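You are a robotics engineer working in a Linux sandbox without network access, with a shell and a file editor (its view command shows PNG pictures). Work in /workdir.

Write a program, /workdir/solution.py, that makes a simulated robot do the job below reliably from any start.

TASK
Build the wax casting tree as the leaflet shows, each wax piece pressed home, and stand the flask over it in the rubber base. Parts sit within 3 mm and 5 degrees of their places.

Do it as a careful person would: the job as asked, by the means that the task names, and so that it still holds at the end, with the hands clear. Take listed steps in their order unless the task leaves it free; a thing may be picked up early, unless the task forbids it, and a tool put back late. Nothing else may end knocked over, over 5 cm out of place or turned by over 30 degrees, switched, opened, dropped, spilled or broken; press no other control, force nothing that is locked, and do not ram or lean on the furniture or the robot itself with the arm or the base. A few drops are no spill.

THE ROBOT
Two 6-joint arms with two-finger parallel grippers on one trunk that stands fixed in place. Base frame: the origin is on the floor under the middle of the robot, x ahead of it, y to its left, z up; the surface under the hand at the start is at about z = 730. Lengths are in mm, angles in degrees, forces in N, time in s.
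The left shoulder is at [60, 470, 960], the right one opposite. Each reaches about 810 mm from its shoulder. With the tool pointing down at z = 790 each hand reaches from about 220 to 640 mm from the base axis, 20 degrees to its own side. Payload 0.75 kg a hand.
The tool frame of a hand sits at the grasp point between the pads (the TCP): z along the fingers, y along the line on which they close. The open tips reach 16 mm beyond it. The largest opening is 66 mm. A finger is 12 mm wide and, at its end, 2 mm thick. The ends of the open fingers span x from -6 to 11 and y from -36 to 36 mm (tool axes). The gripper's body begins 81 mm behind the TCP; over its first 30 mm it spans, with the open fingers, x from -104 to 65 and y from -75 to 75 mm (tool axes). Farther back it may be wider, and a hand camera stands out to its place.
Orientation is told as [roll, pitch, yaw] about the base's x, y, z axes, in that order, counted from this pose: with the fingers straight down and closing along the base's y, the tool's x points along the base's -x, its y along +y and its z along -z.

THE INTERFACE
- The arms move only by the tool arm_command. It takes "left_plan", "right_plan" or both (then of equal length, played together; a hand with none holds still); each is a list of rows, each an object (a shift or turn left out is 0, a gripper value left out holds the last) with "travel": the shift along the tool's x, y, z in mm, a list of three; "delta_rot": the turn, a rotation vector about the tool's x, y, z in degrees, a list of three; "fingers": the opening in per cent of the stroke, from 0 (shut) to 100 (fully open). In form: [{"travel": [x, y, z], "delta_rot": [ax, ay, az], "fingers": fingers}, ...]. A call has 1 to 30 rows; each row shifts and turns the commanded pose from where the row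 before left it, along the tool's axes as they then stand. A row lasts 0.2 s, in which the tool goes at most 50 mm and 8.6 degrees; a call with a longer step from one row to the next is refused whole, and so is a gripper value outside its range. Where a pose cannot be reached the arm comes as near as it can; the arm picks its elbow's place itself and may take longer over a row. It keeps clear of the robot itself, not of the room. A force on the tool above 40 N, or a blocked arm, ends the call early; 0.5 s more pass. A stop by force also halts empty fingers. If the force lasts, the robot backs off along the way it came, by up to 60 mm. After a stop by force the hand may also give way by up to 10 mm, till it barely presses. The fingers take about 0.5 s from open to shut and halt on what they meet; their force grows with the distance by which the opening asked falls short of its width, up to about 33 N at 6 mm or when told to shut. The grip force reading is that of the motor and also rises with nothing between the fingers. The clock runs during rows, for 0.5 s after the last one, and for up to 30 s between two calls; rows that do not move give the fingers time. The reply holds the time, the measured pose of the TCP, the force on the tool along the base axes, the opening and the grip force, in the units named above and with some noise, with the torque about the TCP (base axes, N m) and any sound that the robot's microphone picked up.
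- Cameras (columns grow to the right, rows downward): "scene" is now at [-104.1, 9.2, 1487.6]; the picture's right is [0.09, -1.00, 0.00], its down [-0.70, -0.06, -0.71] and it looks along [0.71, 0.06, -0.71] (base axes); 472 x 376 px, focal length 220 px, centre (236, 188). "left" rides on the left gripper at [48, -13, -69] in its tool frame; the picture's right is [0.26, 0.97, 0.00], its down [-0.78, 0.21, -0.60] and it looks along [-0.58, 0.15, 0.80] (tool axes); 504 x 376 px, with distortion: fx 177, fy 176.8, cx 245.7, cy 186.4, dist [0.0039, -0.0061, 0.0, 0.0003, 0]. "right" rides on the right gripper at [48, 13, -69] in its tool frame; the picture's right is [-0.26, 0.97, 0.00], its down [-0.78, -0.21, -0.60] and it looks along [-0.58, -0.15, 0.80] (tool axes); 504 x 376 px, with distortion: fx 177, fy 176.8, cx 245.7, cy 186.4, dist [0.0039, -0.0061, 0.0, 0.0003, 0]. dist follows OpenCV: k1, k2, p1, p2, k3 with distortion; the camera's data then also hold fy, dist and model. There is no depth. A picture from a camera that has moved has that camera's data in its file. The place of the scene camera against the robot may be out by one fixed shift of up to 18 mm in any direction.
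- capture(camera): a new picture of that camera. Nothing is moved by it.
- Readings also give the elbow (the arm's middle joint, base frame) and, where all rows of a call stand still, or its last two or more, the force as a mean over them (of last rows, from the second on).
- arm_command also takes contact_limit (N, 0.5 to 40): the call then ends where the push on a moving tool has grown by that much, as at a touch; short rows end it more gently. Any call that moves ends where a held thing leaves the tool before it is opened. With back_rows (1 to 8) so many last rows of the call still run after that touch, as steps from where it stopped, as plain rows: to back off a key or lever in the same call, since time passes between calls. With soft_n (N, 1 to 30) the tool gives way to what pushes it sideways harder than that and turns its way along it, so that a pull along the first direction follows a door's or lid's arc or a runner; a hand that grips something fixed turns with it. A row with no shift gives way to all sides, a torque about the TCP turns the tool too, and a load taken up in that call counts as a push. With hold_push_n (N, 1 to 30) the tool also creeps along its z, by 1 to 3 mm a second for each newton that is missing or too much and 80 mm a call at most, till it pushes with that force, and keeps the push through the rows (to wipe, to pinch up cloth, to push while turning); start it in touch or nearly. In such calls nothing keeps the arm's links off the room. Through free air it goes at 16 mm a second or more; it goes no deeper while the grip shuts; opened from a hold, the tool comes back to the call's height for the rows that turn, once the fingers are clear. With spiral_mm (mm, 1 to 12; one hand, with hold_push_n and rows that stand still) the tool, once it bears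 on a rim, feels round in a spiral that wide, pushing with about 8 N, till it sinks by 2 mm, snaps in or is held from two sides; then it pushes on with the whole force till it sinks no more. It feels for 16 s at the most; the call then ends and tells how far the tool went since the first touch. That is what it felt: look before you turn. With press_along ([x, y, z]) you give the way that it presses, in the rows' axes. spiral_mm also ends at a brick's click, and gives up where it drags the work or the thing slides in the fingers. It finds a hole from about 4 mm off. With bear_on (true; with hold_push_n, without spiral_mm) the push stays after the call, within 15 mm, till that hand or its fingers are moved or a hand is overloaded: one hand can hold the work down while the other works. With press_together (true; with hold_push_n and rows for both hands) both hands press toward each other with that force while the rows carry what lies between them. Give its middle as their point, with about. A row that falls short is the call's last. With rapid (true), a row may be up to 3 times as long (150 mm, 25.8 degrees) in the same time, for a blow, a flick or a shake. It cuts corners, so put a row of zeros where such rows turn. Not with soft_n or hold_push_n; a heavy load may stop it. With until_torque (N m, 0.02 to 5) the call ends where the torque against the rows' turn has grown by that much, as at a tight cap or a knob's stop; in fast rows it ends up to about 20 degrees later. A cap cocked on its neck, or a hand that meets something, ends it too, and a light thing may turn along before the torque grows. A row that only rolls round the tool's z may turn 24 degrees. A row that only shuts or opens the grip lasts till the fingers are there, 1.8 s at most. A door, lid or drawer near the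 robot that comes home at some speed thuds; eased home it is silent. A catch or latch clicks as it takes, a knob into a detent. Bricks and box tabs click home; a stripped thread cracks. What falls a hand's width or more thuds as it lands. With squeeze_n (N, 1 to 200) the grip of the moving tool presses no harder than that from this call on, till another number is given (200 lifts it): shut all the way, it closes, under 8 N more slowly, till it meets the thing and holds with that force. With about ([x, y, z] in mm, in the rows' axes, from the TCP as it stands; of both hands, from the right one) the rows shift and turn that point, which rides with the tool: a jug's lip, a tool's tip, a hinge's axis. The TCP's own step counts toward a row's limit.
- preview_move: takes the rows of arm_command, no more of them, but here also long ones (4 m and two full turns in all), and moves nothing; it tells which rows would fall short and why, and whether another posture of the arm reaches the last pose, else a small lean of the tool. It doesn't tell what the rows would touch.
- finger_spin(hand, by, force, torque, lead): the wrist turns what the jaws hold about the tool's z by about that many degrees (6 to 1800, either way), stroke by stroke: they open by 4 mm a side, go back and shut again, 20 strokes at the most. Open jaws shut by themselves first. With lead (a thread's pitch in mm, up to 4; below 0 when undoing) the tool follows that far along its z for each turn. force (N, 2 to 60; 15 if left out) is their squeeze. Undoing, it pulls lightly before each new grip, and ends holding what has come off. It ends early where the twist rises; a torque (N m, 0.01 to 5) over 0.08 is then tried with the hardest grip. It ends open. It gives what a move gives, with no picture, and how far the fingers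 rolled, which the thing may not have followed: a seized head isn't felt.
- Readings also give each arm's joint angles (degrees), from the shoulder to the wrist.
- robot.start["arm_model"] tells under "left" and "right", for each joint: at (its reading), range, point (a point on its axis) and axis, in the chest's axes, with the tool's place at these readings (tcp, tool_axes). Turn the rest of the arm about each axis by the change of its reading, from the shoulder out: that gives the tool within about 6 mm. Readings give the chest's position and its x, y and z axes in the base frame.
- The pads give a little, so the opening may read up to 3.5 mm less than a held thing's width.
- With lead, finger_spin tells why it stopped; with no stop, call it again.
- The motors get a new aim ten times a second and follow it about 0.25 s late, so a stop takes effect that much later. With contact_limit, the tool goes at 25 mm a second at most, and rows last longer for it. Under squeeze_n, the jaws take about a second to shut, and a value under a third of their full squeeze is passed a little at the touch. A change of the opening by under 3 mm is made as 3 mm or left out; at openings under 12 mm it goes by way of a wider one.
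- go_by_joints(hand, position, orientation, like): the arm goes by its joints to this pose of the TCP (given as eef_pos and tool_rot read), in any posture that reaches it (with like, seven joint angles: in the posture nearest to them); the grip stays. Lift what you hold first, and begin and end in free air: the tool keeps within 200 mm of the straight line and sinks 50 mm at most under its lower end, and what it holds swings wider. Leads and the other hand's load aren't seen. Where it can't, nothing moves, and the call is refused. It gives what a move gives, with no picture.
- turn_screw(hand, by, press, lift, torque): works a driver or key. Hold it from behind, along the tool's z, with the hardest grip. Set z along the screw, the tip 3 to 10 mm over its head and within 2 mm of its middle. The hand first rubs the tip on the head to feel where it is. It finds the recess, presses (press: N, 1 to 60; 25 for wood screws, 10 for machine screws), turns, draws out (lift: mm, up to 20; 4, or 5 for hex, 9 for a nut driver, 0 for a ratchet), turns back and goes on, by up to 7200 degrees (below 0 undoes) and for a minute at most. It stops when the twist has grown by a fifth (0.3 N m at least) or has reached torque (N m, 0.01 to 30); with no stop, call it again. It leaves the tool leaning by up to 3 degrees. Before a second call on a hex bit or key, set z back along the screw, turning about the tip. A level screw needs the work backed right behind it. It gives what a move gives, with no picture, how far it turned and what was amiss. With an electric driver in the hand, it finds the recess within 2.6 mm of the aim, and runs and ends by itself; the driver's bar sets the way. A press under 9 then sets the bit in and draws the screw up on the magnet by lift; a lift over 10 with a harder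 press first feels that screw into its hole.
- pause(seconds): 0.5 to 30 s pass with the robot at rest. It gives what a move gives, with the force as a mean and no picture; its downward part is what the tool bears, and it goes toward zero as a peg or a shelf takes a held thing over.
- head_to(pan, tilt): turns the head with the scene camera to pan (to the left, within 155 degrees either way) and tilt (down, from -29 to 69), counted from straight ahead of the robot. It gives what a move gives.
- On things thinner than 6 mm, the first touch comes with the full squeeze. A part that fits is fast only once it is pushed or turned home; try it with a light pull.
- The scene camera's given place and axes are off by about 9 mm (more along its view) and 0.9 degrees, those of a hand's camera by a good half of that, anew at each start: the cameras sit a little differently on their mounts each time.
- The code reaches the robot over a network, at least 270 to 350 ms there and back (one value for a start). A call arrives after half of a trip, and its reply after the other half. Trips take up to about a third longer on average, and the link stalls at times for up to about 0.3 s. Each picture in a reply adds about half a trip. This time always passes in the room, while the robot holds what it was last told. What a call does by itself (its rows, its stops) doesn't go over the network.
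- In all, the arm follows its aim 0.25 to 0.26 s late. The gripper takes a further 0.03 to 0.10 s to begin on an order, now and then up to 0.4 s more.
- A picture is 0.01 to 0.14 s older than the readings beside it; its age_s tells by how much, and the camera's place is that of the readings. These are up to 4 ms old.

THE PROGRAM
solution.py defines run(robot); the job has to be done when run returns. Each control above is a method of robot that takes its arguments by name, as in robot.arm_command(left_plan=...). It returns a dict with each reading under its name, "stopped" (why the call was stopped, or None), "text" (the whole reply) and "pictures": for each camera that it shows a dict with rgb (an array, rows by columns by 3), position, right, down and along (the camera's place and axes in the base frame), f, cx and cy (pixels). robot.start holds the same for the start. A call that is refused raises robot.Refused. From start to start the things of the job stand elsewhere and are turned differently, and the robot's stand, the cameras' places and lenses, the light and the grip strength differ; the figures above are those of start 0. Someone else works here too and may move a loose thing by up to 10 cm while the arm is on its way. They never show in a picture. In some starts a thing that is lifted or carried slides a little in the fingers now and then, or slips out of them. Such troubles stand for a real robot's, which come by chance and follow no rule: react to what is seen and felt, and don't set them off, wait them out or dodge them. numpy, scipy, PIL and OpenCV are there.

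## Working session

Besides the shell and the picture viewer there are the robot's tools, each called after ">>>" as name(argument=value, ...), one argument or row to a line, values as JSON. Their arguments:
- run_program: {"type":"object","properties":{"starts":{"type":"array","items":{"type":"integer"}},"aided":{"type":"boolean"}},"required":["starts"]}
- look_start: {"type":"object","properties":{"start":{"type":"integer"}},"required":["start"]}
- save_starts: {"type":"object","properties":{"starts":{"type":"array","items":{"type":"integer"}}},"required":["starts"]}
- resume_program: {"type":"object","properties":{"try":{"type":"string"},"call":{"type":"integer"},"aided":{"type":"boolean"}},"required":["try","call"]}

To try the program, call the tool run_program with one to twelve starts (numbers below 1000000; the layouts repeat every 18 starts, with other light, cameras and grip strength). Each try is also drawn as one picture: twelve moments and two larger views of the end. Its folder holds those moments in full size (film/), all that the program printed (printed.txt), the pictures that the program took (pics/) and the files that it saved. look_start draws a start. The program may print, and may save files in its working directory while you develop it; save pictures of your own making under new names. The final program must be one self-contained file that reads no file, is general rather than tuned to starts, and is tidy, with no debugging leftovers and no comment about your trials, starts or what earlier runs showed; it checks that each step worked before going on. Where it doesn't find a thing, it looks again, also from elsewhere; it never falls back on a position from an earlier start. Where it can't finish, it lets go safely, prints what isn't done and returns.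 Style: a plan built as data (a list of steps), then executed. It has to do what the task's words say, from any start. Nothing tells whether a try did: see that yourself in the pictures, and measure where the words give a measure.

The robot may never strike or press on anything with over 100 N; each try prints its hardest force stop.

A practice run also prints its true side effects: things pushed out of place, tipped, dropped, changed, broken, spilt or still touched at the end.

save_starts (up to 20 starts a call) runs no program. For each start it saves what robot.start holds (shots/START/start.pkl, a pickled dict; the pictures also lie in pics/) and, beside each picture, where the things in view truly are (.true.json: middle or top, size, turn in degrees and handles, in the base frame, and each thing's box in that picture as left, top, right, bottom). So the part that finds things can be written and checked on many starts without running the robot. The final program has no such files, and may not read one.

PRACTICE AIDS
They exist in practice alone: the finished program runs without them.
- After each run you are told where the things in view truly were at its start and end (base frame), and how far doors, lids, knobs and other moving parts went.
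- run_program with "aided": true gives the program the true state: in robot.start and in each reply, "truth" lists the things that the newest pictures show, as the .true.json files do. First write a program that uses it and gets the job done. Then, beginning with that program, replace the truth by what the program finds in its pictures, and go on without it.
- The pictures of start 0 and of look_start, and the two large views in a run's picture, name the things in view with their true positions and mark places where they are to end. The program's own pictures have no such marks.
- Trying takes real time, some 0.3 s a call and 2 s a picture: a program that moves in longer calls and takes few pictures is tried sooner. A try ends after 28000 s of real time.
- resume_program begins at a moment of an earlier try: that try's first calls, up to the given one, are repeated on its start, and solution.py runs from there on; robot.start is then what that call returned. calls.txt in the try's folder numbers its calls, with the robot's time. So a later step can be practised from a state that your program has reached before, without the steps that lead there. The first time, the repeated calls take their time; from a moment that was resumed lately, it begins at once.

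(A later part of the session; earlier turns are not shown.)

>>> run_program(
  starts=[191,232,228,271,314,315,262,290,295,229,237,278],
)

```text
start 191: the program ran to its end; ended at 1513 s after 635 calls; force stops 0; side effects: none; picture: runs/055_start191/film.png
truly, at the start (base frame, mm): steel casting flask middle [362.0, -111.0, 809.0], turned 10.0 degrees; red wax tier middle [474.0, -420.0, 762.0], turned 52.0 degrees; green wax tier middle [581.0, -365.0, 766.0], turned -1.0 degrees; beeswax ring middle [410.0, 160.0, 762.0], turned -90.0 degrees; beeswax ring middle [410.0, 110.0, 762.0], turned -90.0 degrees; beeswax ring middle [410.0, 60.0, 762.0], turned -90.0 degrees; beeswax ring middle [410.0, 10.0, 762.0], turned -90.0 degrees; beeswax leaf middle [500.0, 160.0, 765.0], turned -90.0 degrees; beeswax leaf middle [500.0, 110.0, 765.0], turned -90.0 degrees; beeswax leaf middle [500.0, 60.0, 765.0], turned -90.0 degrees; beeswax leaf middle [500.0, 10.0, 765.0], turned -90.0 degrees; striped cloth middle [515.0, 363.0, 757.0], its own corners [[614.0, 411.0, 748.0], [646.0, 366.0, 744.0], [425.0, 245.0, 730.0], [419.0, 414.0, 730.0]], 29% lying open; casting kit board middle [500.0, -130.0, 741.0], turned -90.0 degrees; rubber sprue base middle [520.0, -130.0, 750.0], turned -90.0 degrees
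truly, at the end (base frame, mm): steel casting flask middle [520.0, -130.0, 817.0], turned 152.0 degrees; red wax tier middle [521.0, -130.0, 774.0], turned 91.0 degrees; green wax tier middle [521.0, -130.0, 814.0], turned -179.0 degrees; beeswax ring middle [521.0, -157.0, 790.0], turned -89.0 degrees; beeswax ring middle [494.0, -130.0, 790.0], turned -92.0 degrees; beeswax ring middle [520.0, -103.0, 790.0], turned -89.0 degrees; beeswax leaf middle [503.0, -148.0, 840.0], turned -88.0 degrees; beeswax leaf middle [502.0, -113.0, 840.0], turned -91.0 degrees; beeswax fan middle [521.0, -130.0, 852.0], turned -87.0 degrees; striped cloth middle [515.0, 363.0, 757.0], its own corners [[614.0, 411.0, 748.0], [646.0, 366.0, 744.0], [425.0, 245.0, 730.0], [419.0, 414.0, 730.0]], 29% lying open; cloth box middle [450.0, 715.0, 755.0], turned -90.0 degrees; rubber sprue base middle [521.0, -130.0, 750.0], turned -88.0 degrees; cedar lid middle [697.0, 715.0, 748.0], turned -90.0 degrees; casting kit board middle [500.0, -130.0, 741.0], turned -90.0 degrees
Done: find the board.
Done: find the tiers and the flask.
  ! call 62 None ['heard: snap']
Done: press the red tier into the base.
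Done: bring the cups within reach.
  ! call 131 None ['heard: snap']
  ! call 168 None ['heard: snap']
  ! call 216 None ['heard: snap']
  ! call 255 None ['heard: snap']
Done: press the rings into the red cups.
  ! call 291 None ['heard: snap']
Done: press the green tier into the red one.
  ! call 331 None ['heard: snap']
  ! call 361 None ['heard: snap']
  ! call 450 None ['heard: snap']
  ! call 513 None ['heard: snap']
Done: press the leaves into the green cups.
  ! call 577 None ['heard: snap']
Done: press the fan into the top.
Done: leave the tree square to the board.
Done: stand the flask in the base.
Done: take the hands clear.

start 232: the program ran to its end; ended at 1214 s after 534 calls; force stops 0; side effects: none; picture: runs/055_start232/film.png
truly, at the start (base frame, mm): steel casting flask middle [459.0, -365.0, 809.0], turned 127.0 degrees; red wax tier middle [572.0, -43.0, 762.0], turned -169.0 degrees; green wax tier middle [334.0, -364.0, 766.0], turned -116.0 degrees; beeswax ring middle [360.0, 210.0, 762.0], turned -90.0 degrees; beeswax ring middle [360.0, 160.0, 762.0], turned -90.0 degrees; beeswax ring middle [360.0, 110.0, 762.0], turned -90.0 degrees; beeswax ring middle [360.0, 60.0, 762.0], turned -90.0 degrees; beeswax leaf middle [450.0, 210.0, 765.0], turned -90.0 degrees; beeswax leaf middle [450.0, 160.0, 765.0], turned -90.0 degrees; beeswax leaf middle [450.0, 110.0, 765.0], turned -90.0 degrees; beeswax leaf middle [450.0, 60.0, 765.0], turned -90.0 degrees; beeswax fan middle [540.0, 110.0, 764.0], turned -90.0 degrees; rubber sprue base middle [470.0, -80.0, 750.0], turned -90.0 degrees; casting kit board middle [450.0, -80.0, 741.0], turned -90.0 degrees; striped cloth middle [465.0, 413.0, 757.0], its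 own corners [[564.0, 461.0, 748.0], [596.0, 416.0, 744.0], [375.0, 295.0, 730.0], [369.0, 464.0, 730.0]], 29% lying open; casting tree leaflet middle [732.0, -94.0, 863.0], turned -91.0 degrees
truly, at the end (base frame, mm): steel casting flask middle [472.0, -81.0, 817.0], turned 72.0 degrees; red wax tier middle [471.0, -80.0, 774.0], turned -90.0 degrees; green wax tier middle [471.0, -80.0, 814.0], turned -90.0 degrees; beeswax ring middle [444.0, -80.0, 790.0], turned -89.0 degrees; beeswax ring middle [471.0, -53.0, 790.0], turned -91.0 degrees; beeswax leaf middle [453.0, -98.0, 840.0], turned -91.0 degrees; beeswax leaf middle [489.0, -98.0, 840.0], turned -92.0 degrees; beeswax leaf middle [489.0, -63.0, 840.0], turned -90.0 degrees; beeswax leaf middle [454.0, -62.0, 840.0], turned -93.0 degrees; striped cloth middle [465.0, 413.0, 757.0], its own corners [[564.0, 461.0, 748.0], [596.0, 416.0, 744.0], [375.0, 295.0, 730.0], [369.0, 464.0, 730.0]], 29% lying open; cloth box middle [400.0, 765.0, 755.0], turned -90.0 degrees; cedar lid middle [647.0, 765.0, 748.0], turned -90.0 degrees
Done: find the board.
Done: find the tiers and the flask.
  ! call 65 None ['heard: snap']
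Done: press the red tier into the base.
Done: bring the cups within reach.
  ! call 120 None ['heard: snap']
  ! call 153 None ['heard: snap']
  ! call 181 None ['heard: snap']
  ! call 212 None ['heard: snap']
Done: press the rings into the red cups.
  ! call 249 None ['heard: snap']
Done: press the green tier into the red one.
  ! call 285 None ['heard: snap']
  ! call 320 None ['heard: snap']
  ! call 351 None ['heard: snap']
  ! call 410 None ['heard: snap']
Done: press the leaves into the green cups.
  ! call 442 None ['heard: snap']
Done: press the fan into the top.
Done: leave the tree square to the board.
Done: stand the flask in the base.
Done: take the hands clear.

start 228: the program ran to its end; ended at 1108 s after 463 calls; force stops 0; side effects: none; picture: runs/055_start228/film.png
truly, at the start (base frame, mm): steel casting flask middle [464.0, -207.0, 809.0], turned 14.0 degrees; red wax tier middle [333.0, -1.0, 762.0], turned -168.0 degrees; green wax tier middle [451.0, -351.0, 766.0], turned -56.0 degrees; beeswax ring middle [360.0, 260.0, 762.0], turned -90.0 degrees; beeswax ring middle [360.0, 210.0, 762.0], turned -90.0 degrees; beeswax ring middle [360.0, 160.0, 762.0], turned -90.0 degrees; beeswax ring middle [360.0, 110.0, 762.0], turned -90.0 degrees; beeswax leaf middle [450.0, 260.0, 765.0], turned -90.0 degrees; beeswax leaf middle [450.0, 210.0, 765.0], turned -90.0 degrees; beeswax leaf middle [450.0, 160.0, 765.0], turned -90.0 degrees; beeswax leaf middle [450.0, 110.0, 765.0], turned -90.0 degrees; beeswax fan middle [540.0, 160.0, 764.0], turned -90.0 degrees; rubber sprue base middle [470.0, -30.0, 750.0], turned -90.0 degrees; casting kit board middle [450.0, -30.0, 741.0], turned -90.0 degrees; striped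 cloth middle [465.0, 463.0, 757.0], its own corners [[564.0, 511.0, 748.0], [596.0, 466.0, 744.0], [375.0, 345.0, 730.0], [369.0, 514.0, 730.0]], 29% lying open; casting tree leaflet middle [728.0, -30.0, 863.0], turned -90.0 degrees
truly, at the end (base frame, mm): steel casting flask middle [470.0, -32.0, 817.0], turned 46.0 degrees; red wax tier middle [470.0, -31.0, 774.0], turned -90.0 degrees; green wax tier middle [470.0, -31.0, 814.0], turned 0.0 degrees; beeswax ring middle [470.0, -58.0, 790.0], turned -90.0 degrees; beeswax ring middle [443.0, -31.0, 790.0], turned -89.0 degrees; beeswax leaf middle [452.0, -48.0, 840.0], turned -90.0 degrees; beeswax leaf middle [488.0, -13.0, 840.0], turned -89.0 degrees; beeswax leaf middle [452.0, -13.0, 840.0], turned -90.0 degrees; striped cloth middle [465.0, 463.0, 757.0], its own corners [[564.0, 511.0, 748.0], [596.0, 466.0, 744.0], [375.0, 345.0, 730.0], [369.0, 514.0, 730.0]], 29% lying open; cloth box middle [400.0, 815.0, 755.0], turned -90.0 degrees
Done: find the board.
Done: find the tiers and the flask.
  ! call 66 None ['heard: snap']
Done: press the red tier into the base.
Done: bring the cups within reach.
  ! call 96 None ['heard: snap']
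  ! call 130 None ['heard: snap']
  ! call 166 None ['heard: snap']
  ! call 197 None ['heard: snap']
Done: press the rings into the red cups.
  ! call 229 None ['heard: snap']
Done: press the green tier into the red one.
  ! call 262 None ['heard: snap']
  ! call 294 None ['heard: snap']
  ! call 329 None ['heard: snap']
  ! call 358 None ['heard: snap']
Done: press the leaves into the green cups.
  ! call 408 None ['heard: snap']
Done: press the fan into the top.
Done: leave the tree square to the board.
Done: stand the flask in the base.
Done: take the hands clear.

start 271: the program ran to its end; ended at 1062 s after 452 calls; force stops 0; side effects: none; picture: runs/055_start271/film.png
truly, at the start (base frame, mm): steel casting flask middle [462.0, -238.0, 809.0], turned 41.0 degrees; red wax tier middle [290.0, -183.0, 760.0], turned 120.0 degrees; green wax tier middle [369.0, -350.0, 766.0], turned 89.0 degrees; beeswax ring middle [310.0, 210.0, 762.0], turned -90.0 degrees; beeswax ring middle [310.0, 160.0, 762.0], turned -90.0 degrees; beeswax ring middle [310.0, 110.0, 762.0], turned -90.0 degrees; beeswax ring middle [310.0, 60.0, 762.0], turned -90.0 degrees; beeswax leaf middle [400.0, 210.0, 765.0], turned -90.0 degrees; beeswax leaf middle [400.0, 160.0, 765.0], turned -90.0 degrees; beeswax leaf middle [400.0, 110.0, 765.0], turned -90.0 degrees; beeswax leaf middle [400.0, 60.0, 765.0], turned -90.0 degrees; beeswax fan middle [490.0, 110.0, 764.0], turned -90.0 degrees; rubber sprue base middle [420.0, -80.0, 750.0], turned -90.0 degrees; casting kit board middle [400.0, -80.0, 741.0], turned -90.0 degrees; casting tree leaflet middle [681.0, -134.0, 863.0], turned -90.0 degrees; striped cloth middle [415.0, 413.0, 757.0],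 its own corners [[514.0, 461.0, 748.0], [546.0, 416.0, 744.0], [325.0, 295.0, 730.0], [319.0, 464.0, 730.0]], 29% lying open
truly, at the end (base frame, mm): steel casting flask middle [420.0, -80.0, 817.0], turned 46.0 degrees; red wax tier middle [420.0, -79.0, 774.0], turned -1.0 degrees; green wax tier middle [420.0, -79.0, 814.0], turned 0.0 degrees; beeswax ring middle [447.0, -79.0, 790.0], turned -89.0 degrees; beeswax ring middle [393.0, -78.0, 790.0], turned -89.0 degrees; beeswax ring middle [421.0, -52.0, 790.0], turned -90.0 degrees; beeswax leaf middle [438.0, -97.0, 840.0], turned -91.0 degrees; beeswax leaf middle [438.0, -61.0, 840.0], turned -90.0 degrees; beeswax leaf middle [403.0, -61.0, 840.0], turned -89.0 degrees; striped cloth middle [415.0, 413.0, 757.0], its own corners [[514.0, 461.0, 748.0], [546.0, 416.0, 744.0], [325.0, 295.0, 730.0], [319.0, 464.0, 730.0]], 29% lying open; cloth box middle [350.0, 765.0, 755.0], turned -90.0 degrees; cedar lid middle [597.0, 765.0, 748.0], turned -90.0 degrees; casting tree leaflet middle [681.0, -134.0, 863.0], turned -90.0 degrees
Done: find the board.
Done: find the tiers and the flask.
  ! call 63 None ['heard: snap']
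Done: press the red tier into the base.
Done: bring the cups within reach.
  ! call 88 None ['heard: snap']
  ! call 117 None ['heard: snap']
  ! call 150 None ['heard: snap']
  ! call 178 None ['heard: snap']
Done: press the rings into the red cups.
  ! call 218 None ['heard: snap']
Done: press the green tier into the red one.
  ! call 255 None ['heard: snap']
  ! call 291 None ['heard: snap']
  ! call 327 None ['heard: snap']
  ! call 368 None ['heard: snap']
Done: press the leaves into the green cups.
  ! call 396 None ['heard: snap']
Done: press the fan into the top.
Done: leave the tree square to the board.
Done: stand the flask in the base.
Done: take the hands clear.

start 314: the program ran to its end; ended at 1051 s after 443 calls; force stops 0; side effects: none; picture: runs/055_start314/film.png
truly, at the start (base frame, mm): steel casting flask middle [479.0, -251.0, 809.0], turned -164.0 degrees; red wax tier middle [314.0, -204.0, 762.0], turned -125.0 degrees; green wax tier middle [297.0, -40.0, 766.0], turned 145.0 degrees; beeswax ring middle [360.0, 260.0, 762.0], turned -90.0 degrees; beeswax ring middle [360.0, 210.0, 762.0], turned -90.0 degrees; beeswax ring middle [360.0, 160.0, 762.0], turned -90.0 degrees; beeswax ring middle [360.0, 110.0, 762.0], turned -90.0 degrees; beeswax leaf middle [450.0, 260.0, 765.0], turned -90.0 degrees; beeswax leaf middle [450.0, 210.0, 765.0], turned -90.0 degrees; beeswax leaf middle [450.0, 160.0, 765.0], turned -90.0 degrees; beeswax leaf middle [450.0, 110.0, 765.0], turned -90.0 degrees; beeswax fan middle [540.0, 160.0, 764.0], turned -90.0 degrees; rubber sprue base middle [470.0, -30.0, 750.0], turned -90.0 degrees; casting kit board middle [450.0, -30.0, 741.0], turned -90.0 degrees; striped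 cloth middle [465.0, 463.0, 757.0], its own corners [[564.0, 511.0, 748.0], [596.0, 466.0, 744.0], [375.0, 345.0, 730.0], [369.0, 514.0, 730.0]], 29% lying open; casting tree leaflet middle [728.0, 11.0, 863.0], turned -89.0 degrees
truly, at the end (base frame, mm): steel casting flask middle [471.0, -29.0, 817.0], turned -166.0 degrees; green wax tier middle [471.0, -29.0, 814.0], turned 90.0 degrees; beeswax ring middle [498.0, -29.0, 790.0], turned -90.0 degrees; beeswax ring middle [471.0, -2.0, 790.0], turned -88.0 degrees; beeswax leaf middle [488.0, -47.0, 840.0], turned -90.0 degrees; beeswax leaf middle [488.0, -11.0, 840.0], turned -92.0 degrees; striped cloth middle [465.0, 463.0, 757.0], its own corners [[564.0, 511.0, 748.0], [596.0, 466.0, 744.0], [375.0, 345.0, 730.0], [369.0, 514.0, 730.0]], 29% lying open; cloth box middle [400.0, 815.0, 755.0], turned -90.0 degrees
Done: find the board.
Done: find the tiers and the flask.
  ! call 65 None ['heard: snap']
Done: press the red tier into the base.
Done: bring the cups within reach.
  ! call 92 None ['heard: snap']
  ! call 123 None ['heard: snap']
  ! call 148 None ['heard: snap']
  ! call 181 None ['heard: snap']
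Done: press the rings into the red cups.
  ! call 217 None ['heard: snap']
Done: press the green tier into the red one.
  ! call 253 None ['heard: snap']
  ! call 282 None ['heard: snap']
  ! call 314 None ['heard: snap']
  ! call 346 None ['heard: snap']
Done: press the leaves into the green cups.
  ! call 375 None ['heard: snap']
Done: press the fan into the top.
Done: leave the tree square to the board.
Done: stand the flask in the base.
Done: take the hands clear.

start 315: the program ran to its end; ended at 1127 s after 497 calls; force stops 0; side effects: none; picture: runs/055_start315/film.png
truly, at the start (base frame, mm): steel casting flask middle [465.0, -319.0, 809.0], turned 60.0 degrees; red wax tier middle [309.0, -353.0, 762.0], turned -53.0 degrees; green wax tier middle [314.0, -108.0, 766.0], turned 178.0 degrees; beeswax ring middle [360.0, 210.0, 762.0], turned -90.0 degrees; beeswax ring middle [360.0, 160.0, 762.0], turned -90.0 degrees; beeswax ring middle [360.0, 110.0, 762.0], turned -90.0 degrees; beeswax ring middle [360.0, 60.0, 762.0], turned -90.0 degrees; beeswax leaf middle [450.0, 210.0, 765.0], turned -90.0 degrees; beeswax leaf middle [450.0, 160.0, 765.0], turned -90.0 degrees; beeswax leaf middle [450.0, 110.0, 765.0], turned -90.0 degrees; beeswax leaf middle [450.0, 60.0, 765.0], turned -90.0 degrees; beeswax fan middle [540.0, 110.0, 764.0], turned -90.0 degrees; rubber sprue base middle [470.0, -80.0, 750.0], turned -90.0 degrees; casting kit board middle [450.0, -80.0, 741.0], turned -90.0 degrees; striped cloth middle [465.0, 413.0, 757.0], its own corners [[564.0, 461.0, 748.0], [596.0, 416.0, 744.0], [375.0, 295.0, 730.0], [369.0, 464.0, 730.0]], 29% lying open
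truly, at the end (base frame, mm): steel casting flask middle [471.0, -81.0, 817.0], turned 29.0 degrees; red wax tier middle [471.0, -81.0, 774.0], turned 89.0 degrees; green wax tier middle [471.0, -81.0, 814.0], turned 179.0 degrees; beeswax ring middle [470.0, -108.0, 790.0], turned -90.0 degrees; beeswax ring middle [444.0, -80.0, 790.0], turned -90.0 degrees; beeswax ring middle [471.0, -54.0, 790.0], turned -90.0 degrees; beeswax leaf middle [453.0, -98.0, 840.0], turned -92.0 degrees; beeswax leaf middle [489.0, -63.0, 840.0], turned -91.0 degrees; beeswax leaf middle [453.0, -63.0, 840.0], turned -92.0 degrees; striped cloth middle [465.0, 413.0, 757.0], its own corners [[564.0, 461.0, 748.0], [596.0, 416.0, 744.0], [375.0, 295.0, 730.0], [369.0, 464.0, 730.0]], 29% lying open; cloth box middle [400.0, 765.0, 755.0], turned -90.0 degrees; cedar lid middle [647.0, 765.0, 748.0], turned -90.0 degrees
Done: find the board.
Done: find the tiers and the flask.
  ! call 61 None ['heard: snap']
Done: press the red tier into the base.
Done: bring the cups within reach.
  ! call 119 None ['heard: snap']
  ! call 155 None ['heard: snap']
  ! call 186 None ['heard: snap']
  ! call 214 None ['heard: snap']
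Done: press the rings into the red cups.
  ! call 244 None ['heard: snap']
Done: press the green tier into the red one.
  ! call 276 None ['heard: snap']
  ! call 307 None ['heard: snap']
  ! call 339 None ['heard: snap']
  ! call 374 None ['heard: snap']
Done: press the leaves into the green cups.
  ! call 403 None ['heard: snap']
Done: press the fan into the top.
Done: leave the tree square to the board.
Done: stand the flask in the base.
Done: take the hands clear.

start 262: the program ran to its end; ended at 1136 s after 475 calls; force stops 0; side effects: none; picture: runs/055_start262/film.png
truly, at the start (base frame, mm): steel casting flask middle [500.0, -265.0, 809.0], turned 118.0 degrees; red wax tier middle [268.0, -130.0, 750.0], turned 38.0 degrees; green wax tier middle [361.0, 34.0, 766.0], turned 130.0 degrees; beeswax ring middle [360.0, 310.0, 762.0], turned -90.0 degrees; beeswax ring middle [360.0, 260.0, 762.0], turned -90.0 degrees; beeswax ring middle [360.0, 210.0, 762.0], turned -90.0 degrees; beeswax ring middle [360.0, 160.0, 762.0], turned -90.0 degrees; beeswax leaf middle [450.0, 310.0, 765.0], turned -90.0 degrees; beeswax leaf middle [450.0, 260.0, 765.0], turned -90.0 degrees; beeswax leaf middle [450.0, 210.0, 765.0], turned -90.0 degrees; beeswax leaf middle [450.0, 160.0, 765.0], turned -90.0 degrees; beeswax fan middle [540.0, 210.0, 764.0], turned -90.0 degrees; casting kit board middle [450.0, 20.0, 741.0], turned -90.0 degrees; rubber sprue base middle [470.0, 20.0, 750.0], turned -90.0 degrees; striped cloth middle [465.0, 513.0, 757.0], its own corners [[564.0, 561.0, 748.0], [596.0, 516.0, 744.0], [375.0, 395.0, 730.0], [369.0, 564.0, 730.0]], 29% lying open; casting tree leaflet middle [728.0, 109.0, 863.0],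 turned -90.0 degrees
truly, at the end (base frame, mm): steel casting flask middle [470.0, 20.0, 817.0], turned 92.0 degrees; red wax tier middle [470.0, 21.0, 774.0], turned -89.0 degrees; green wax tier middle [470.0, 21.0, 814.0], turned 1.0 degrees; beeswax ring middle [471.0, -6.0, 790.0], turned -87.0 degrees; beeswax ring middle [443.0, 21.0, 790.0], turned -88.0 degrees; beeswax ring middle [470.0, 48.0, 790.0], turned -88.0 degrees; beeswax leaf middle [453.0, 3.0, 840.0], turned -91.0 degrees; beeswax leaf middle [488.0, 3.0, 840.0], turned -91.0 degrees; beeswax leaf middle [452.0, 38.0, 840.0], turned -89.0 degrees; striped cloth middle [465.0, 513.0, 757.0], its own corners [[564.0, 561.0, 748.0], [596.0, 516.0, 744.0], [375.0, 395.0, 730.0], [369.0, 564.0, 730.0]], 29% lying open
Done: find the board.
Done: find the tiers and the flask.
  ! call 77 None ['heard: snap']
Done: press the red tier into the base.
Done: bring the cups within reach.
  ! call 116 None ['heard: snap']
  ! call 148 None ['heard: snap']
  ! call 175 None ['heard: snap']
  ! call 219 None ['heard: snap']
Done: press the rings into the red cups.
  ! call 256 None ['heard: snap']
Done: press the green tier into the red one.
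  ! call 282 None ['heard: snap']
  ! call 312 None ['heard: snap']
  ! call 342 None ['heard: snap']
  ! call 371 None ['heard: snap']
Done: press the leaves into the green cups.
  ! call 402 None ['heard: snap']
Done: press the fan into the top.
Done: leave the tree square to the board.
Done: stand the flask in the base.
Done: take the hands clear.

start 290: the program ran to its end; ended at 1115 s after 472 calls; force stops 0; side effects: none; picture: runs/055_start290/film.png
truly, at the start (base frame, mm): steel casting flask middle [416.0, -229.0, 809.0], turned 153.0 degrees; red wax tier middle [309.0, -81.0, 762.0], turned 108.0 degrees; green wax tier middle [528.0, -273.0, 766.0], turned -54.0 degrees; beeswax ring middle [310.0, 260.0, 762.0], turned -90.0 degrees; beeswax ring middle [310.0, 210.0, 762.0], turned -90.0 degrees; beeswax ring middle [310.0, 160.0, 762.0], turned -90.0 degrees; beeswax ring middle [310.0, 110.0, 762.0], turned -90.0 degrees; beeswax leaf middle [400.0, 260.0, 765.0], turned -90.0 degrees; beeswax leaf middle [400.0, 210.0, 765.0], turned -90.0 degrees; beeswax leaf middle [400.0, 160.0, 765.0], turned -90.0 degrees; beeswax leaf middle [400.0, 110.0, 765.0], turned -90.0 degrees; beeswax fan middle [490.0, 160.0, 764.0], turned -90.0 degrees; rubber sprue base middle [420.0, -30.0, 750.0], turned -90.0 degrees; casting kit board middle [400.0, -30.0, 741.0], turned -90.0 degrees; casting tree leaflet middle [675.0, -137.0, 863.0], turned -90.0 degrees; striped cloth middle [415.0, 463.0, 757.0], its own corners [[514.0, 511.0, 748.0], [546.0, 466.0, 744.0], [325.0, 345.0, 730.0], [319.0, 514.0, 730.0]], 29% lying open
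truly, at the end (base frame, mm): steel casting flask middle [421.0, -31.0, 817.0], turned -179.0 degrees; red wax tier middle [421.0, -29.0, 774.0], turned 92.0 degrees; green wax tier middle [421.0, -29.0, 814.0], turned 2.0 degrees; beeswax ring middle [448.0, -29.0, 790.0], turned -87.0 degrees; beeswax leaf middle [404.0, -48.0, 840.0], turned -89.0 degrees; beeswax leaf middle [438.0, -11.0, 840.0], turned -90.0 degrees; beeswax leaf middle [403.0, -12.0, 840.0], turned -89.0 degrees; striped cloth middle [415.0, 463.0, 757.0], its own corners [[514.0, 511.0, 748.0], [546.0, 466.0, 744.0], [325.0, 345.0, 730.0], [319.0, 514.0, 730.0]], 29% lying open; casting tree leaflet middle [675.0, -137.0, 863.0], turned -90.0 degrees; cloth box middle [350.0, 815.0, 755.0], turned -90.0 degrees; cedar lid middle [597.0, 815.0, 748.0], turned -90.0 degrees
Done: find the board.
Done: find the tiers and the flask.
  ! call 75 None ['heard: snap']
Done: press the red tier into the base.
Done: bring the cups within reach.
  ! call 108 None ['heard: snap']
  ! call 139 None ['heard: snap']
  ! call 170 None ['heard: snap']
  ! call 205 None ['heard: snap']
Done: press the rings into the red cups.
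  ! call 240 None ['heard: snap']
Done: press the green tier into the red one.
  ! call 279 None ['heard: snap']
  ! call 314 None ['heard: snap']
  ! call 353 None ['heard: snap']
  ! call 384 None ['heard: snap']
Done: press the leaves into the green cups.
  ! call 417 None ['heard: snap']
Done: press the fan into the top.
Done: leave the tree square to the board.
Done: stand the flask in the base.
Done: take the hands clear.

start 295: the program ran to its end; ended at 1183 s after 535 calls; force stops 0; side effects: none; picture: runs/055_start295/film.png
truly, at the start (base frame, mm): steel casting flask middle [567.0, -290.0, 809.0], turned -180.0 degrees; red wax tier middle [396.0, -246.0, 762.0], turned -170.0 degrees; green wax tier middle [408.0, -15.0, 766.0], turned -52.0 degrees; beeswax ring middle [460.0, 260.0, 762.0], turned -90.0 degrees; beeswax ring middle [460.0, 210.0, 762.0], turned -90.0 degrees; beeswax ring middle [460.0, 160.0, 762.0], turned -90.0 degrees; beeswax ring middle [460.0, 110.0, 762.0], turned -90.0 degrees; beeswax leaf middle [550.0, 260.0, 765.0], turned -90.0 degrees; beeswax leaf middle [550.0, 210.0, 765.0], turned -90.0 degrees; beeswax leaf middle [550.0, 160.0, 765.0], turned -90.0 degrees; beeswax fan middle [640.0, 160.0, 764.0], turned -90.0 degrees; casting kit board middle [550.0, -30.0, 741.0], turned -90.0 degrees; rubber sprue base middle [570.0, -30.0, 750.0], turned -90.0 degrees; striped cloth middle [565.0, 463.0, 757.0], its own corners [[664.0, 511.0, 748.0], [696.0, 466.0, 744.0], [475.0, 345.0, 730.0], [469.0, 514.0, 730.0]], 29% lying open
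truly, at the end (base frame, mm): steel casting flask middle [571.0, -29.0, 817.0], turned -151.0 degrees; red wax tier middle [570.0, -29.0, 774.0], turned -91.0 degrees; green wax tier middle [570.0, -29.0, 814.0], turned 178.0 degrees; beeswax ring middle [570.0, -56.0, 790.0], turned -90.0 degrees; beeswax ring middle [543.0, -28.0, 790.0], turned -93.0 degrees; beeswax ring middle [571.0, -2.0, 790.0], turned -90.0 degrees; beeswax leaf middle [588.0, -47.0, 840.0], turned -91.0 degrees; beeswax leaf middle [589.0, -12.0, 840.0], turned -94.0 degrees; beeswax leaf middle [553.0, -11.0, 840.0], turned -92.0 degrees; striped cloth middle [565.0, 463.0, 757.0], its own corners [[664.0, 511.0, 748.0], [696.0, 466.0, 744.0], [475.0, 345.0, 730.0], [469.0, 514.0, 730.0]], 29% lying open; cloth box middle [500.0, 815.0, 755.0], turned -90.0 degrees
Done: find the board.
Done: find the tiers and the flask.
  ! call 53 None ['heard: snap']
Done: press the red tier into the base.
Done: bring the cups within reach.
  ! call 97 None ['heard: snap']
  ! call 131 None ['heard: snap']
  ! call 172 None ['heard: snap']
  ! call 211 None ['heard: snap']
Done: press the rings into the red cups.
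  ! call 254 None ['heard: snap']
Done: press the green tier into the red one.
  ! call 286 None ['heard: snap']
  ! call 326 None ['heard: snap']
  ! call 360 None ['heard: snap']
  ! call 394 None ['heard: snap']
Done: press the leaves into the green cups.
  ! call 465 None ['heard: snap']
Done: press the fan into the top.
Done: leave the tree square to the board.
Done: stand the flask in the base.
Done: take the hands clear.

start 229: the program ran to its end; ended at 1081 s after 454 calls; force stops 0; side effects: none; picture: runs/055_start229/film.png
truly, at the start (base frame, mm): steel casting flask middle [451.0, -113.0, 809.0], turned 161.0 degrees; red wax tier middle [300.0, -257.0, 760.0], turned 146.0 degrees; green wax tier middle [460.0, -288.0, 766.0], turned 161.0 degrees; beeswax ring middle [310.0, 310.0, 762.0], turned -90.0 degrees; beeswax ring middle [310.0, 260.0, 762.0], turned -90.0 degrees; beeswax ring middle [310.0, 210.0, 762.0], turned -90.0 degrees; beeswax ring middle [310.0, 160.0, 762.0], turned -90.0 degrees; beeswax leaf middle [400.0, 310.0, 765.0], turned -90.0 degrees; beeswax leaf middle [400.0, 260.0, 765.0], turned -90.0 degrees; beeswax leaf middle [400.0, 210.0, 765.0], turned -90.0 degrees; beeswax leaf middle [400.0, 160.0, 765.0], turned -90.0 degrees; beeswax fan middle [490.0, 210.0, 764.0], turned -90.0 degrees; rubber sprue base middle [420.0, 20.0, 750.0], turned -90.0 degrees; casting kit board middle [400.0, 20.0, 741.0], turned -90.0 degrees; casting tree leaflet middle [677.0, 16.0, 863.0], turned -89.0 degrees; striped cloth middle [415.0, 513.0, 757.0], its own corners [[514.0, 561.0, 748.0], [546.0, 516.0, 744.0], [325.0, 395.0, 730.0], [319.0, 564.0, 730.0]], 29% lying open
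truly, at the end (base frame, mm): steel casting flask middle [420.0, 19.0, 817.0], turned -163.0 degrees; red wax tier middle [420.0, 20.0, 774.0], turned -89.0 degrees; green wax tier middle [420.0, 20.0, 814.0], turned -88.0 degrees; beeswax ring middle [421.0, -7.0, 790.0], turned -86.0 degrees; beeswax ring middle [447.0, 21.0, 790.0], turned -90.0 degrees; beeswax ring middle [419.0, 47.0, 790.0], turned -87.0 degrees; beeswax leaf middle [403.0, 2.0, 840.0], turned -89.0 degrees; beeswax leaf middle [438.0, 3.0, 840.0], turned -89.0 degrees; beeswax leaf middle [437.0, 38.0, 840.0], turned -90.0 degrees; beeswax leaf middle [402.0, 37.0, 840.0], turned -87.0 degrees; beeswax fan middle [420.0, 20.0, 852.0], turned -88.0 degrees; striped cloth middle [415.0, 513.0, 757.0], its own corners [[514.0, 561.0, 748.0], [546.0, 516.0, 744.0], [325.0, 395.0, 730.0], [319.0, 564.0, 730.0]], 29% lying open
Done: find the board.
Done: find the tiers and the flask.
  ! call 62 None ['heard: snap']
Done: press the red tier into the base.
Done: bring the cups within reach.
  ! call 95 None ['heard: snap']
  ! call 124 None ['heard: snap']
  ! call 154 None ['heard: snap']
  ! call 186 None ['heard: snap']
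Done: press the rings into the red cups.
  ! call 221 None ['heard: snap']
Done: press the green tier into the red one.
  ! call 253 None ['heard: snap']
  ! call 286 None ['heard: snap']
  ! call 333 None ['heard: snap']
  ! call 367 None ['heard: snap']
Done: press the leaves into the green cups.
  ! call 400 None ['heard: snap']
Done: press the fan into the top.
Done: leave the tree square to the board.
Done: stand the flask in the base.
Done: take the hands clear.

start 237: the program ran to its end; ended at 1066 s after 445 calls; force stops 0; side effects: none; picture: runs/055_start237/film.png
truly, at the start (base frame, mm): steel casting flask middle [494.0, -247.0, 809.0], turned -80.0 degrees; red wax tier middle [350.0, -194.0, 762.0], turned -6.0 degrees; green wax tier middle [340.0, -436.0, 748.0], turned 102.0 degrees; beeswax ring middle [310.0, 210.0, 762.0], turned -90.0 degrees; beeswax ring middle [310.0, 160.0, 762.0], turned -90.0 degrees; beeswax ring middle [310.0, 110.0, 762.0], turned -90.0 degrees; beeswax ring middle [310.0, 60.0, 762.0], turned -90.0 degrees; beeswax leaf middle [400.0, 210.0, 765.0], turned -90.0 degrees; beeswax leaf middle [400.0, 160.0, 765.0], turned -90.0 degrees; beeswax leaf middle [400.0, 110.0, 765.0], turned -90.0 degrees; beeswax leaf middle [400.0, 60.0, 765.0], turned -90.0 degrees; beeswax fan middle [490.0, 110.0, 764.0], turned -90.0 degrees; rubber sprue base middle [420.0, -80.0, 750.0], turned -90.0 degrees; casting kit board middle [400.0, -80.0, 741.0], turned -90.0 degrees; striped cloth middle [415.0, 413.0, 757.0], its own corners [[514.0, 461.0, 748.0], [546.0, 416.0, 744.0], [325.0, 295.0, 730.0], [319.0, 464.0, 730.0]], 29% lying open; casting tree leaflet middle [674.0, 12.0, 863.0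], turned -91.0 degrees
truly, at the end (base frame, mm): steel casting flask middle [421.0, -81.0, 817.0], turned 178.0 degrees; red wax tier middle [421.0, -80.0, 774.0], turned 177.0 degrees; green wax tier middle [421.0, -80.0, 814.0], turned -93.0 degrees; beeswax ring middle [448.0, -81.0, 790.0], turned -93.0 degrees; beeswax leaf middle [402.0, -97.0, 840.0], turned -93.0 degrees; beeswax leaf middle [404.0, -62.0, 840.0], turned -92.0 degrees; beeswax fan middle [421.0, -80.0, 852.0], turned -92.0 degrees; striped cloth middle [415.0, 413.0, 757.0], its own corners [[514.0, 461.0, 748.0], [546.0, 416.0, 744.0], [325.0, 295.0, 730.0], [319.0, 464.0, 730.0]], 29% lying open; cloth box middle [350.0, 765.0, 755.0], turned -90.0 degrees; cedar lid middle [597.0, 765.0, 748.0], turned -90.0 degrees
Done: find the board.
Done: find the tiers and the flask.
  ! call 67 None ['heard: snap']
Done: press the red tier into the base.
Done: bring the cups within reach.
  ! call 72 None ["right hand out of reach, approached as far as the arm can: row 25 (row 25: the arm can't take that pose from this posture; short by 5.0 mm and 1.0 degrees)"]
  ! call 102 None ['heard: snap']
  ! call 129 None ['heard: snap']
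  ! call 154 None ['heard: snap']
  ! call 187 None ['heard: snap']
Done: press the rings into the red cups.
  ! call 222 None ['heard: snap']
Done: press the green tier into the red one.
  ! call 258 None ['heard: snap']
  ! call 291 None ['heard: snap']
  ! call 320 None ['heard: snap']
  ! call 352 None ['heard: snap']
Done: press the leaves into the green cups.
  ! call 387 None ['heard: snap']
Done: press the fan into the top.
Done: leave the tree square to the board.
Done: stand the flask in the base.
Done: take the hands clear.

start 278: the program ran to its end; ended at 1060 s after 462 calls; force stops 0; side effects: none; picture: runs/055_start278/film.png
truly, at the start (base frame, mm): steel casting flask middle [479.0, -251.0, 809.0], turned -164.0 degrees; red wax tier middle [314.0, -204.0, 762.0], turned -125.0 degrees; green wax tier middle [297.0, -40.0, 766.0], turned 145.0 degrees; beeswax ring middle [360.0, 260.0, 762.0], turned -90.0 degrees; beeswax ring middle [360.0, 210.0, 762.0], turned -90.0 degrees; beeswax ring middle [360.0, 160.0, 762.0], turned -90.0 degrees; beeswax ring middle [360.0, 110.0, 762.0], turned -90.0 degrees; beeswax leaf middle [450.0, 260.0, 765.0], turned -90.0 degrees; beeswax leaf middle [450.0, 210.0, 765.0], turned -90.0 degrees; beeswax leaf middle [450.0, 160.0, 765.0], turned -90.0 degrees; beeswax leaf middle [450.0, 110.0, 765.0], turned -90.0 degrees; beeswax fan middle [540.0, 160.0, 764.0], turned -90.0 degrees; casting kit board middle [450.0, -30.0, 741.0], turned -90.0 degrees; rubber sprue base middle [470.0, -30.0, 750.0], turned -90.0 degrees; striped cloth middle [465.0, 463.0, 757.0], its own corners [[564.0, 511.0, 748.0], [596.0, 466.0, 744.0], [375.0, 345.0, 730.0], [369.0, 514.0, 730.0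]], 29% lying open; casting tree leaflet middle [728.0, 11.0, 863.0], turned -89.0 degrees
truly, at the end (base frame, mm): steel casting flask middle [471.0, -31.0, 817.0], turned -179.0 degrees; red wax tier middle [470.0, -30.0, 774.0], turned 0.0 degrees; green wax tier middle [470.0, -30.0, 814.0], turned 0.0 degrees; beeswax ring middle [497.0, -30.0, 790.0], turned -88.0 degrees; beeswax ring middle [443.0, -30.0, 790.0], turned -89.0 degrees; beeswax ring middle [470.0, -3.0, 790.0], turned -88.0 degrees; beeswax leaf middle [488.0, -12.0, 840.0], turned -90.0 degrees; beeswax leaf middle [453.0, -13.0, 840.0], turned -92.0 degrees; beeswax fan middle [470.0, -30.0, 852.0], turned -89.0 degrees; striped cloth middle [465.0, 463.0, 757.0], its own corners [[564.0, 511.0, 748.0], [596.0, 466.0, 744.0], [375.0, 345.0, 730.0], [369.0, 514.0, 730.0]], 29% lying open; cloth box middle [400.0, 815.0, 755.0], turned -90.0 degrees
Done: find the board.
Done: find the tiers and the flask.
  ! call 65 None ['heard: snap']
Done: press the red tier into the base.
Done: bring the cups within reach.
  ! call 103 None ['heard: snap']
  ! call 140 None ['heard: snap']
  ! call 175 None ['heard: snap']
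  ! call 208 None ['heard: snap']
Done: press the rings into the red cups.
  ! call 244 None ['heard: snap']
Done: press the green tier into the red one.
  ! call 276 None ['heard: snap']
  ! call 308 None ['heard: snap']
  ! call 340 None ['heard: snap']
  ! call 372 None ['heard: snap']
Done: press the leaves into the green cups.
  ! call 405 None ['heard: snap']
Done: press the fan into the top.
Done: leave the tree square to the board.
Done: stand the flask in the base.
Done: take the hands clear.
```

```bash
cd /workdir; diff -r src_046 src; cp -r src src_055; grep -c TROUBLE runs/055_start*/trace.txt; grep -n "PICK\|released" runs/055_start191/trace.txt | cut -c1-170; sed -n '/step 6/,/step 7/p' runs/055_start191/trace.txt | grep "study" | cut -c1-190 | sed -n 9,40p
```

```text
diff -r src_046/b_models.py src/b_models.py
4,7c4,9
< # How each material looks beside the board: log(R/G), log(G/B) and a share of log brightness.
< LOOKS = np.array([[-0.15, -0.15, 0.2], [-0.05, 0.1, 0.25], [0, 0, 0], [0.15, 0.2, 0.1], [0.05, 0.7, 0.15],
<                   [0.9, -0.15, -0.1], [-0.9, 0.25, 0.05], [-0.25, -0.25, -0.35], [-0.08, -0.08, -0.15],
<                   [-0.08, -0.08, -0.45], [0, 0, -0.7], [-0.25, -0.25, -0.35], [-0.25, -0.25, -0.35]])
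---
> # How each material looks beside the board: log(R/G), log(G/B), a share of log brightness,
> # and whether strong light bleaches it to cream.
> LOOKS = np.c_[[[-0.15, -0.15, 0.2], [-0.05, 0.1, 0.25], [0, 0, 0], [0.15, 0.2, 0.1], [0.05, 0.7, 0.15],
>                [0.9, -0.15, -0.1], [-0.9, 0.25, 0.05], [-0.25, -0.25, -0.35], [-0.08, -0.08, -0.15],
>                [-0.08, -0.08, -0.45], [0, 0, -0.7], [-0.25, -0.25, -0.35], [-0.25, -0.25, -0.35]],
>               np.arange(13) == YELLOW]
diff -r src_046/d_vision.py src/d_vision.py
39c39,41
<         self.looks = {0: np.dstack([r - g, g - b + glare, (r + g) * 0.175])}
---
>         white = np.percentile(g[::3, ::3], 99.5).astype(np.float32)
>         cream = np.clip((g - white) / 0.25 + 1, 0, 1) * np.clip((2 * g - r - b) / 0.06 - 0.4, 0, 1) * np.exp(b - white)
>         self.looks = {0: np.dstack([r - g, g - b + glare, (r + g) * 0.175, cream])}
116,117c118,120
<         change = self.at(image, pixels - step) - self.at(image, pixels + step)
<         return (change * contrast).sum(-1) / np.maximum((contrast ** 2).sum(-1), 0.05) ** 0.75
---
>         match = (self.at(image, pixels - step) - self.at(image, pixels + step)) * contrast
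>         plain = match[..., :3].sum(-1) / np.maximum((contrast[..., :3] ** 2).sum(-1), 0.05) ** 0.75
>         return np.maximum(plain, match[..., 3] - 0.15)
diff -r src_046/h_search.py src/h_search.py
21c21
<         self.tint = np.median(view.at(view.look(0), bare), axis=0) if len(bare) else np.zeros(3)
---
>         self.tint = np.median(view.at(view.look(0), bare), axis=0) if len(bare) else np.zeros(4)
222c222
<     for pan, tilt in ((0, 52), (-12, 46), (12, 58)):
---
>     for pan, tilt, least in ((0, 52, 0.5), (-12, 46, 0.46), (12, 58, 0.42)):
230c230,231
<         if view.fit(kit, kit + furniture, world.rng, [world.board]):
---
>         view.fit(kit, kit + furniture, world.rng)
>         if world.board.support > least:
diff -r src_046/j_handle.py src/j_handle.py
91c91
<     If no fit is a clear one, the one that matches the most edge points is kept.
---
>     If no fit is a clear one, a larger slide is believed only if it matches far more edge points.
107c107
<         if matched > most:
---
>         if matched > 1.1 * most:
runs/055_start191/trace.txt:0
runs/055_start228/trace.txt:0
runs/055_start229/trace.txt:0
runs/055_start232/trace.txt:0
runs/055_start237/trace.txt:0
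runs/055_start262/trace.txt:0
runs/055_start271/trace.txt:0
runs/055_start278/trace.txt:0
runs/055_start290/trace.txt:0
runs/055_start295/trace.txt:0
runs/055_start314/trace.txt:0
runs/055_start315/trace.txt:0
9:[32 97s] PICK right red at [ -45.7 -289.2   -0.6] tilt 35 askew 0 to [ 0.  0. 13.]    cpu 20
26:[66 169s]  released red at [ 0.1 -0.1  0.   0.2  0.1 -0.6] sup 0.63/359 base [-0.1 -0.6 -0.2 -0.1  0.1 -0.1]
31:[66 169s] PICK left ring at [-110.   139.9    4.7] tilt 42 askew 0 to [-110.  140.    5.] relay   cpu 32
46:[100 253s]  released ring at [ 0.3 -0.   0.2 -0.1 -0.1 -0.6] sup 0.54/112 base [-0.1 -0.7 -0.2 -0.1  0.   0.2]
48:[100 253s] PICK right ring at [-109.7  139.9    5.2] tilt 22 askew -17 to [ 0.  27.  20.2]    cpu 44
62:[135 333s]  released ring at [-0.  -0.2 -0.1  0.7 -0.  -0.6] sup 0.93/117 base [ 0.2 -0.5 -0.2 -0.1  0.1 -1.2]
64:[135 333s] PICK right ring at [-109.9  189.9    4.8] tilt 32 askew 0 to [27.   0.  20.2]    cpu 50
78:[172 414s]  released ring at [-0.1 -0.2 -0.2  0.6 -0.2  0.3] sup 0.79/102 base [ 0.7 -0.3 -0.2 -0.1  0.1 -2.6]
80:[172 414s] PICK right ring at [-109.6  240.1    4.7] tilt 42 askew 0 to [-27.    0.   20.2]    cpu 56
97:[220 519s]  released ring at [-0.   0.  -0.   0.  -0.  -0.9] sup 0.80/117 base [ 0.  -0.1 -0.2 -0.1  0.2 -0.4]
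99:[220 519s] PICK right ring at [-109.5  290.3    4.9] tilt 52 askew -9 to [  0.  -27.   20.2]    cpu 63
113:[259 605s]  released ring at [ 0.   0.   0.  -0.  -0.1  0.1] sup 0.72/115 base [ 0.9 -0.2 -0.2 -0.1  0.1  0.6]
116:[259 605s] PICK right green at [  61.  -235.1   -0.4] tilt 35 askew 0 to [ 0.   0.  36.5]    cpu 70
131:[295 697s]  released green at [ 0.  -0.  -0.2 -0.1 -0.1 -0.1] sup 0.80/380 base [ 0.7  0.2 -0.3 -0.1  0.1  0.5]
134:[295 697s] PICK right leaf at [-19.4 139.8   4.8] tilt 42 askew 0 to [17.7 17.7 31.5]    cpu 78
148:[335 782s]  released leaf at [-0.4 -0.1 -0.1  0.2 -0.5 -2.3] sup 0.89/137 base [ 0.8  1.5 -0.3 -0.1  0.1 -0.6]
150:[335 782s] PICK right leaf at [-19.5 190.1   4.8] tilt 47 askew 0 to [-17.7  17.7  31.5]    cpu 85
162:[365 855s]  released leaf at [ 0.4  0.1  0.2 -0.4  1.4 -1. ] sup 0.76/133 base [-0.1  0.6 -0.3 -0.1  0.1  0.5]
164:[365 855s] PICK left leaf at [-19.7 240.4   4.8] tilt 42 askew 0 to [-110.  240.    5.] relay   cpu 93
180:[421 984s]  released leaf at [-0.4 -0.1  0.1  0.   0.1  0.4] sup 0.61/140 base [-0.7 -0.  -0.2 -0.1  0.1  0.3]
182:[421 984s] PICK right leaf at [-110.4  240.     5.1] tilt 42 askew 0 to [-17.7 -17.7  31.5]    cpu 115
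196:[454 1064s]  released leaf at [-0.3 -0.1 -0.2  0.2 -0.5 -1. ] sup 0.89/107 base [-1.  -0.  -0.2 -0.1  0.1  1.1]
198:[454 1064s] PICK left leaf at [-19.9 290.3   4.7] tilt 42 askew 0 to [-110.  240.    5.] relay   cpu 126
213:[486 1140s]  released leaf at [-0.4  0.   0.  -0.1 -0.2 -0.2] sup 0.64/140 base [-1.  -0.3 -0.2 -0.1  0.1  1.6]
215:[486 1140s] PICK right leaf at [-110.4  240.1    5. ] tilt 42 askew 0 to [ 17.7 -17.7  31.5]    cpu 136
227:[517 1216s]  released leaf at [-0.2  0.1  0.  -0.2 -0.8 -0.4] sup 0.68/109 base [-0.4 -0.5 -0.2 -0.1  0.1  1.3]
230:[517 1216s] PICK left fan at [ 69.6 190.1   5.5] tilt 42 askew 0 to [-110.  190.    5.] relay EDGE  cpu 143
243:[550 1287s]  released fan at [-0.2  0.3  0.4 -0.2 -0.1 -0.1] sup 0.74/108 base [-0.2 -0.9 -0.2 -0.1  0.1  1.4]
245:[550 1287s] PICK right fan at [-110.2  190.3    5.4] tilt 32 askew 0 to [ 0.   0.  44.5]    cpu 148
257:[581 1367s]  released fan at [-0.3 -0.1 -0.1  0.3 -0.5 -2.1] sup 0.89/153 base [-0.1 -0.9 -0.2 -0.1  0.1  1.7]
263:[581 1367s] PICK right flask at [-157.9   19.    -0. ] tilt 20 askew 0 to [0. 0. 8.]    cpu 155
283:[632 1496s]  released flask at [-0.8 -0.4  0.7 -0.  -0.1  0.1] sup 0.69/184 base [-0.  -0.5 -0.2 -0.1  0.1  1.5]
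[382 905s]   study 1011 sup 0.52/51 f0.52 at [ 0.3  7.8 42.4 12.3  0.2  0.1] sd [0.21 0.27 0.23] slip [-2.1 -0.   6.9 -0.1  5.6  0. ]
[385 912s]   study 0101 sup 0.57/49 f0.58 at [  0.6  -3.9  17.  -11.9  -0.7   0. ] sd [0.27 1.21 0.72] slip [-4.   0.1  6.8  0.7 -6.7  0. ]
[402 938s]   study 010101 sup 0.72/78 f0.63 at [  3.3  -8.2  15.8 -18.1  -1.1   0.7] sd [0.36 1.59 1.1 ] slip [  0.6  -0.1  -3.    0.6 -11.8   0.3]
[405 947s]   study 0111 sup 0.76/76 f0.68 at [ 1.6  5.7 22.3 10.  -0.5  0.1] sd [0.22 0.25 0.17] slip [ 0.1 -0.6 -0.7  0.6 -2.   0.6]
[418 974s]   study 111111 sup 0.44/46 f0.40 at [ 0.4  1.2 -0.4  2.6  0.5 -0.6] sd [0.29 0.42 0.22] slip [ 0.7 -0.4 -0.9  0.8  0.2  0.6]
[433 1016s]   study 1 sup 0.81/60 f0.79 at [-91.3 259.  -53.1   2.9   0.9 -21.6] sd [1.56 2.29 0.8 ] slip [ 2.5  0.2  0.9  0.6 -3.4 -0.4]
[437 1030s]   study 11 sup 0.77/44 f0.79 at [-2.3 -1.  33.7  0.2  0.  -0.3] sd [0.22 0.33 0.19] slip [ 2.1  0.3  0.6  0.3 -3.  -0.4]
[440 1035s]   study 11 sup 0.85/41 f0.85 at [ 0.4  2.5 18.5  2.8 -0.2 -0.2] sd [0.2  0.33 0.17] slip [ 1.8  0.4  0.5  0.2 -5.2 -0.5]
[448 1049s]   study 111111 sup 0.54/46 f0.65 at [-0.3 -1.1  1.9 -5.4  0.  -0.3] sd [0.25 0.61 0.21] slip [ 2.3  0.3  0.1 -0.1 -0.1 -0.8]
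[465 1092s]   study 1 sup 0.79/63 f0.79 at [66.4 77.2 26.  -0.6 -0.  21.3] sd [0.33 1.5  0.65] slip [ 0.8 -0.1  1.5 -0.6 -0.6  0.3]
[470 1110s]   study 11 sup 0.66/68 f0.70 at [-0.2  0.1 32.5  0.9 -0.1 -0.2] sd [0.24 0.33 0.2 ] slip [ 0.2 -0.1  0.6 -0.4  0.1  0.2]
[473 1115s]   study 11 sup 0.61/70 f0.50 at [-0.2  0.9 15.7  0.1  0.1 -0.1] sd [0.23 0.31 0.18] slip [ 0.1 -0.2  0.4 -0.3 -0.   0.2]
[479 1126s]   study 11 sup 0.68/51 f0.58 at [-1.1  0.8  2.4  1.1  0.4  0. ] sd [0.25 0.43 0.19] slip [ 0.2 -0.2  0.3 -0.2  0.5  0.2]
[483 1133s]   study 11 sup 0.92/43 f1.00 at [-0.8  0.5 -0.7  0.   0.7  0.1] sd [0.26 0.5  0.2 ] slip [ 0.3 -0.2  0.1 -0.4  0.7  0.3]
[499 1173s]   study 1 sup 0.85/65 f0.77 at [-121.7  260.9  -56.1    1.8    1.3  -24.1] sd [1.25 2.05 0.75] slip [ 1.5  0.1  0.6  0.8 -2.2 -0.6]
[503 1187s]   study 1111 sup 0.79/33 f0.84 at [-0.5 -2.2 34.5 -2.5 -0.  -0.5] sd [0.23 0.38 0.18] slip [ 1.1 -0.   0.5  0.5  1.  -0.7]
[506 1193s]   study 11 sup 0.76/45 f0.77 at [-0.4 -0.  15.   0.1  0.  -0.3] sd [0.19 0.29 0.15] slip [ 1.5  0.3  1.1  0.2  1.2 -0.9]
```

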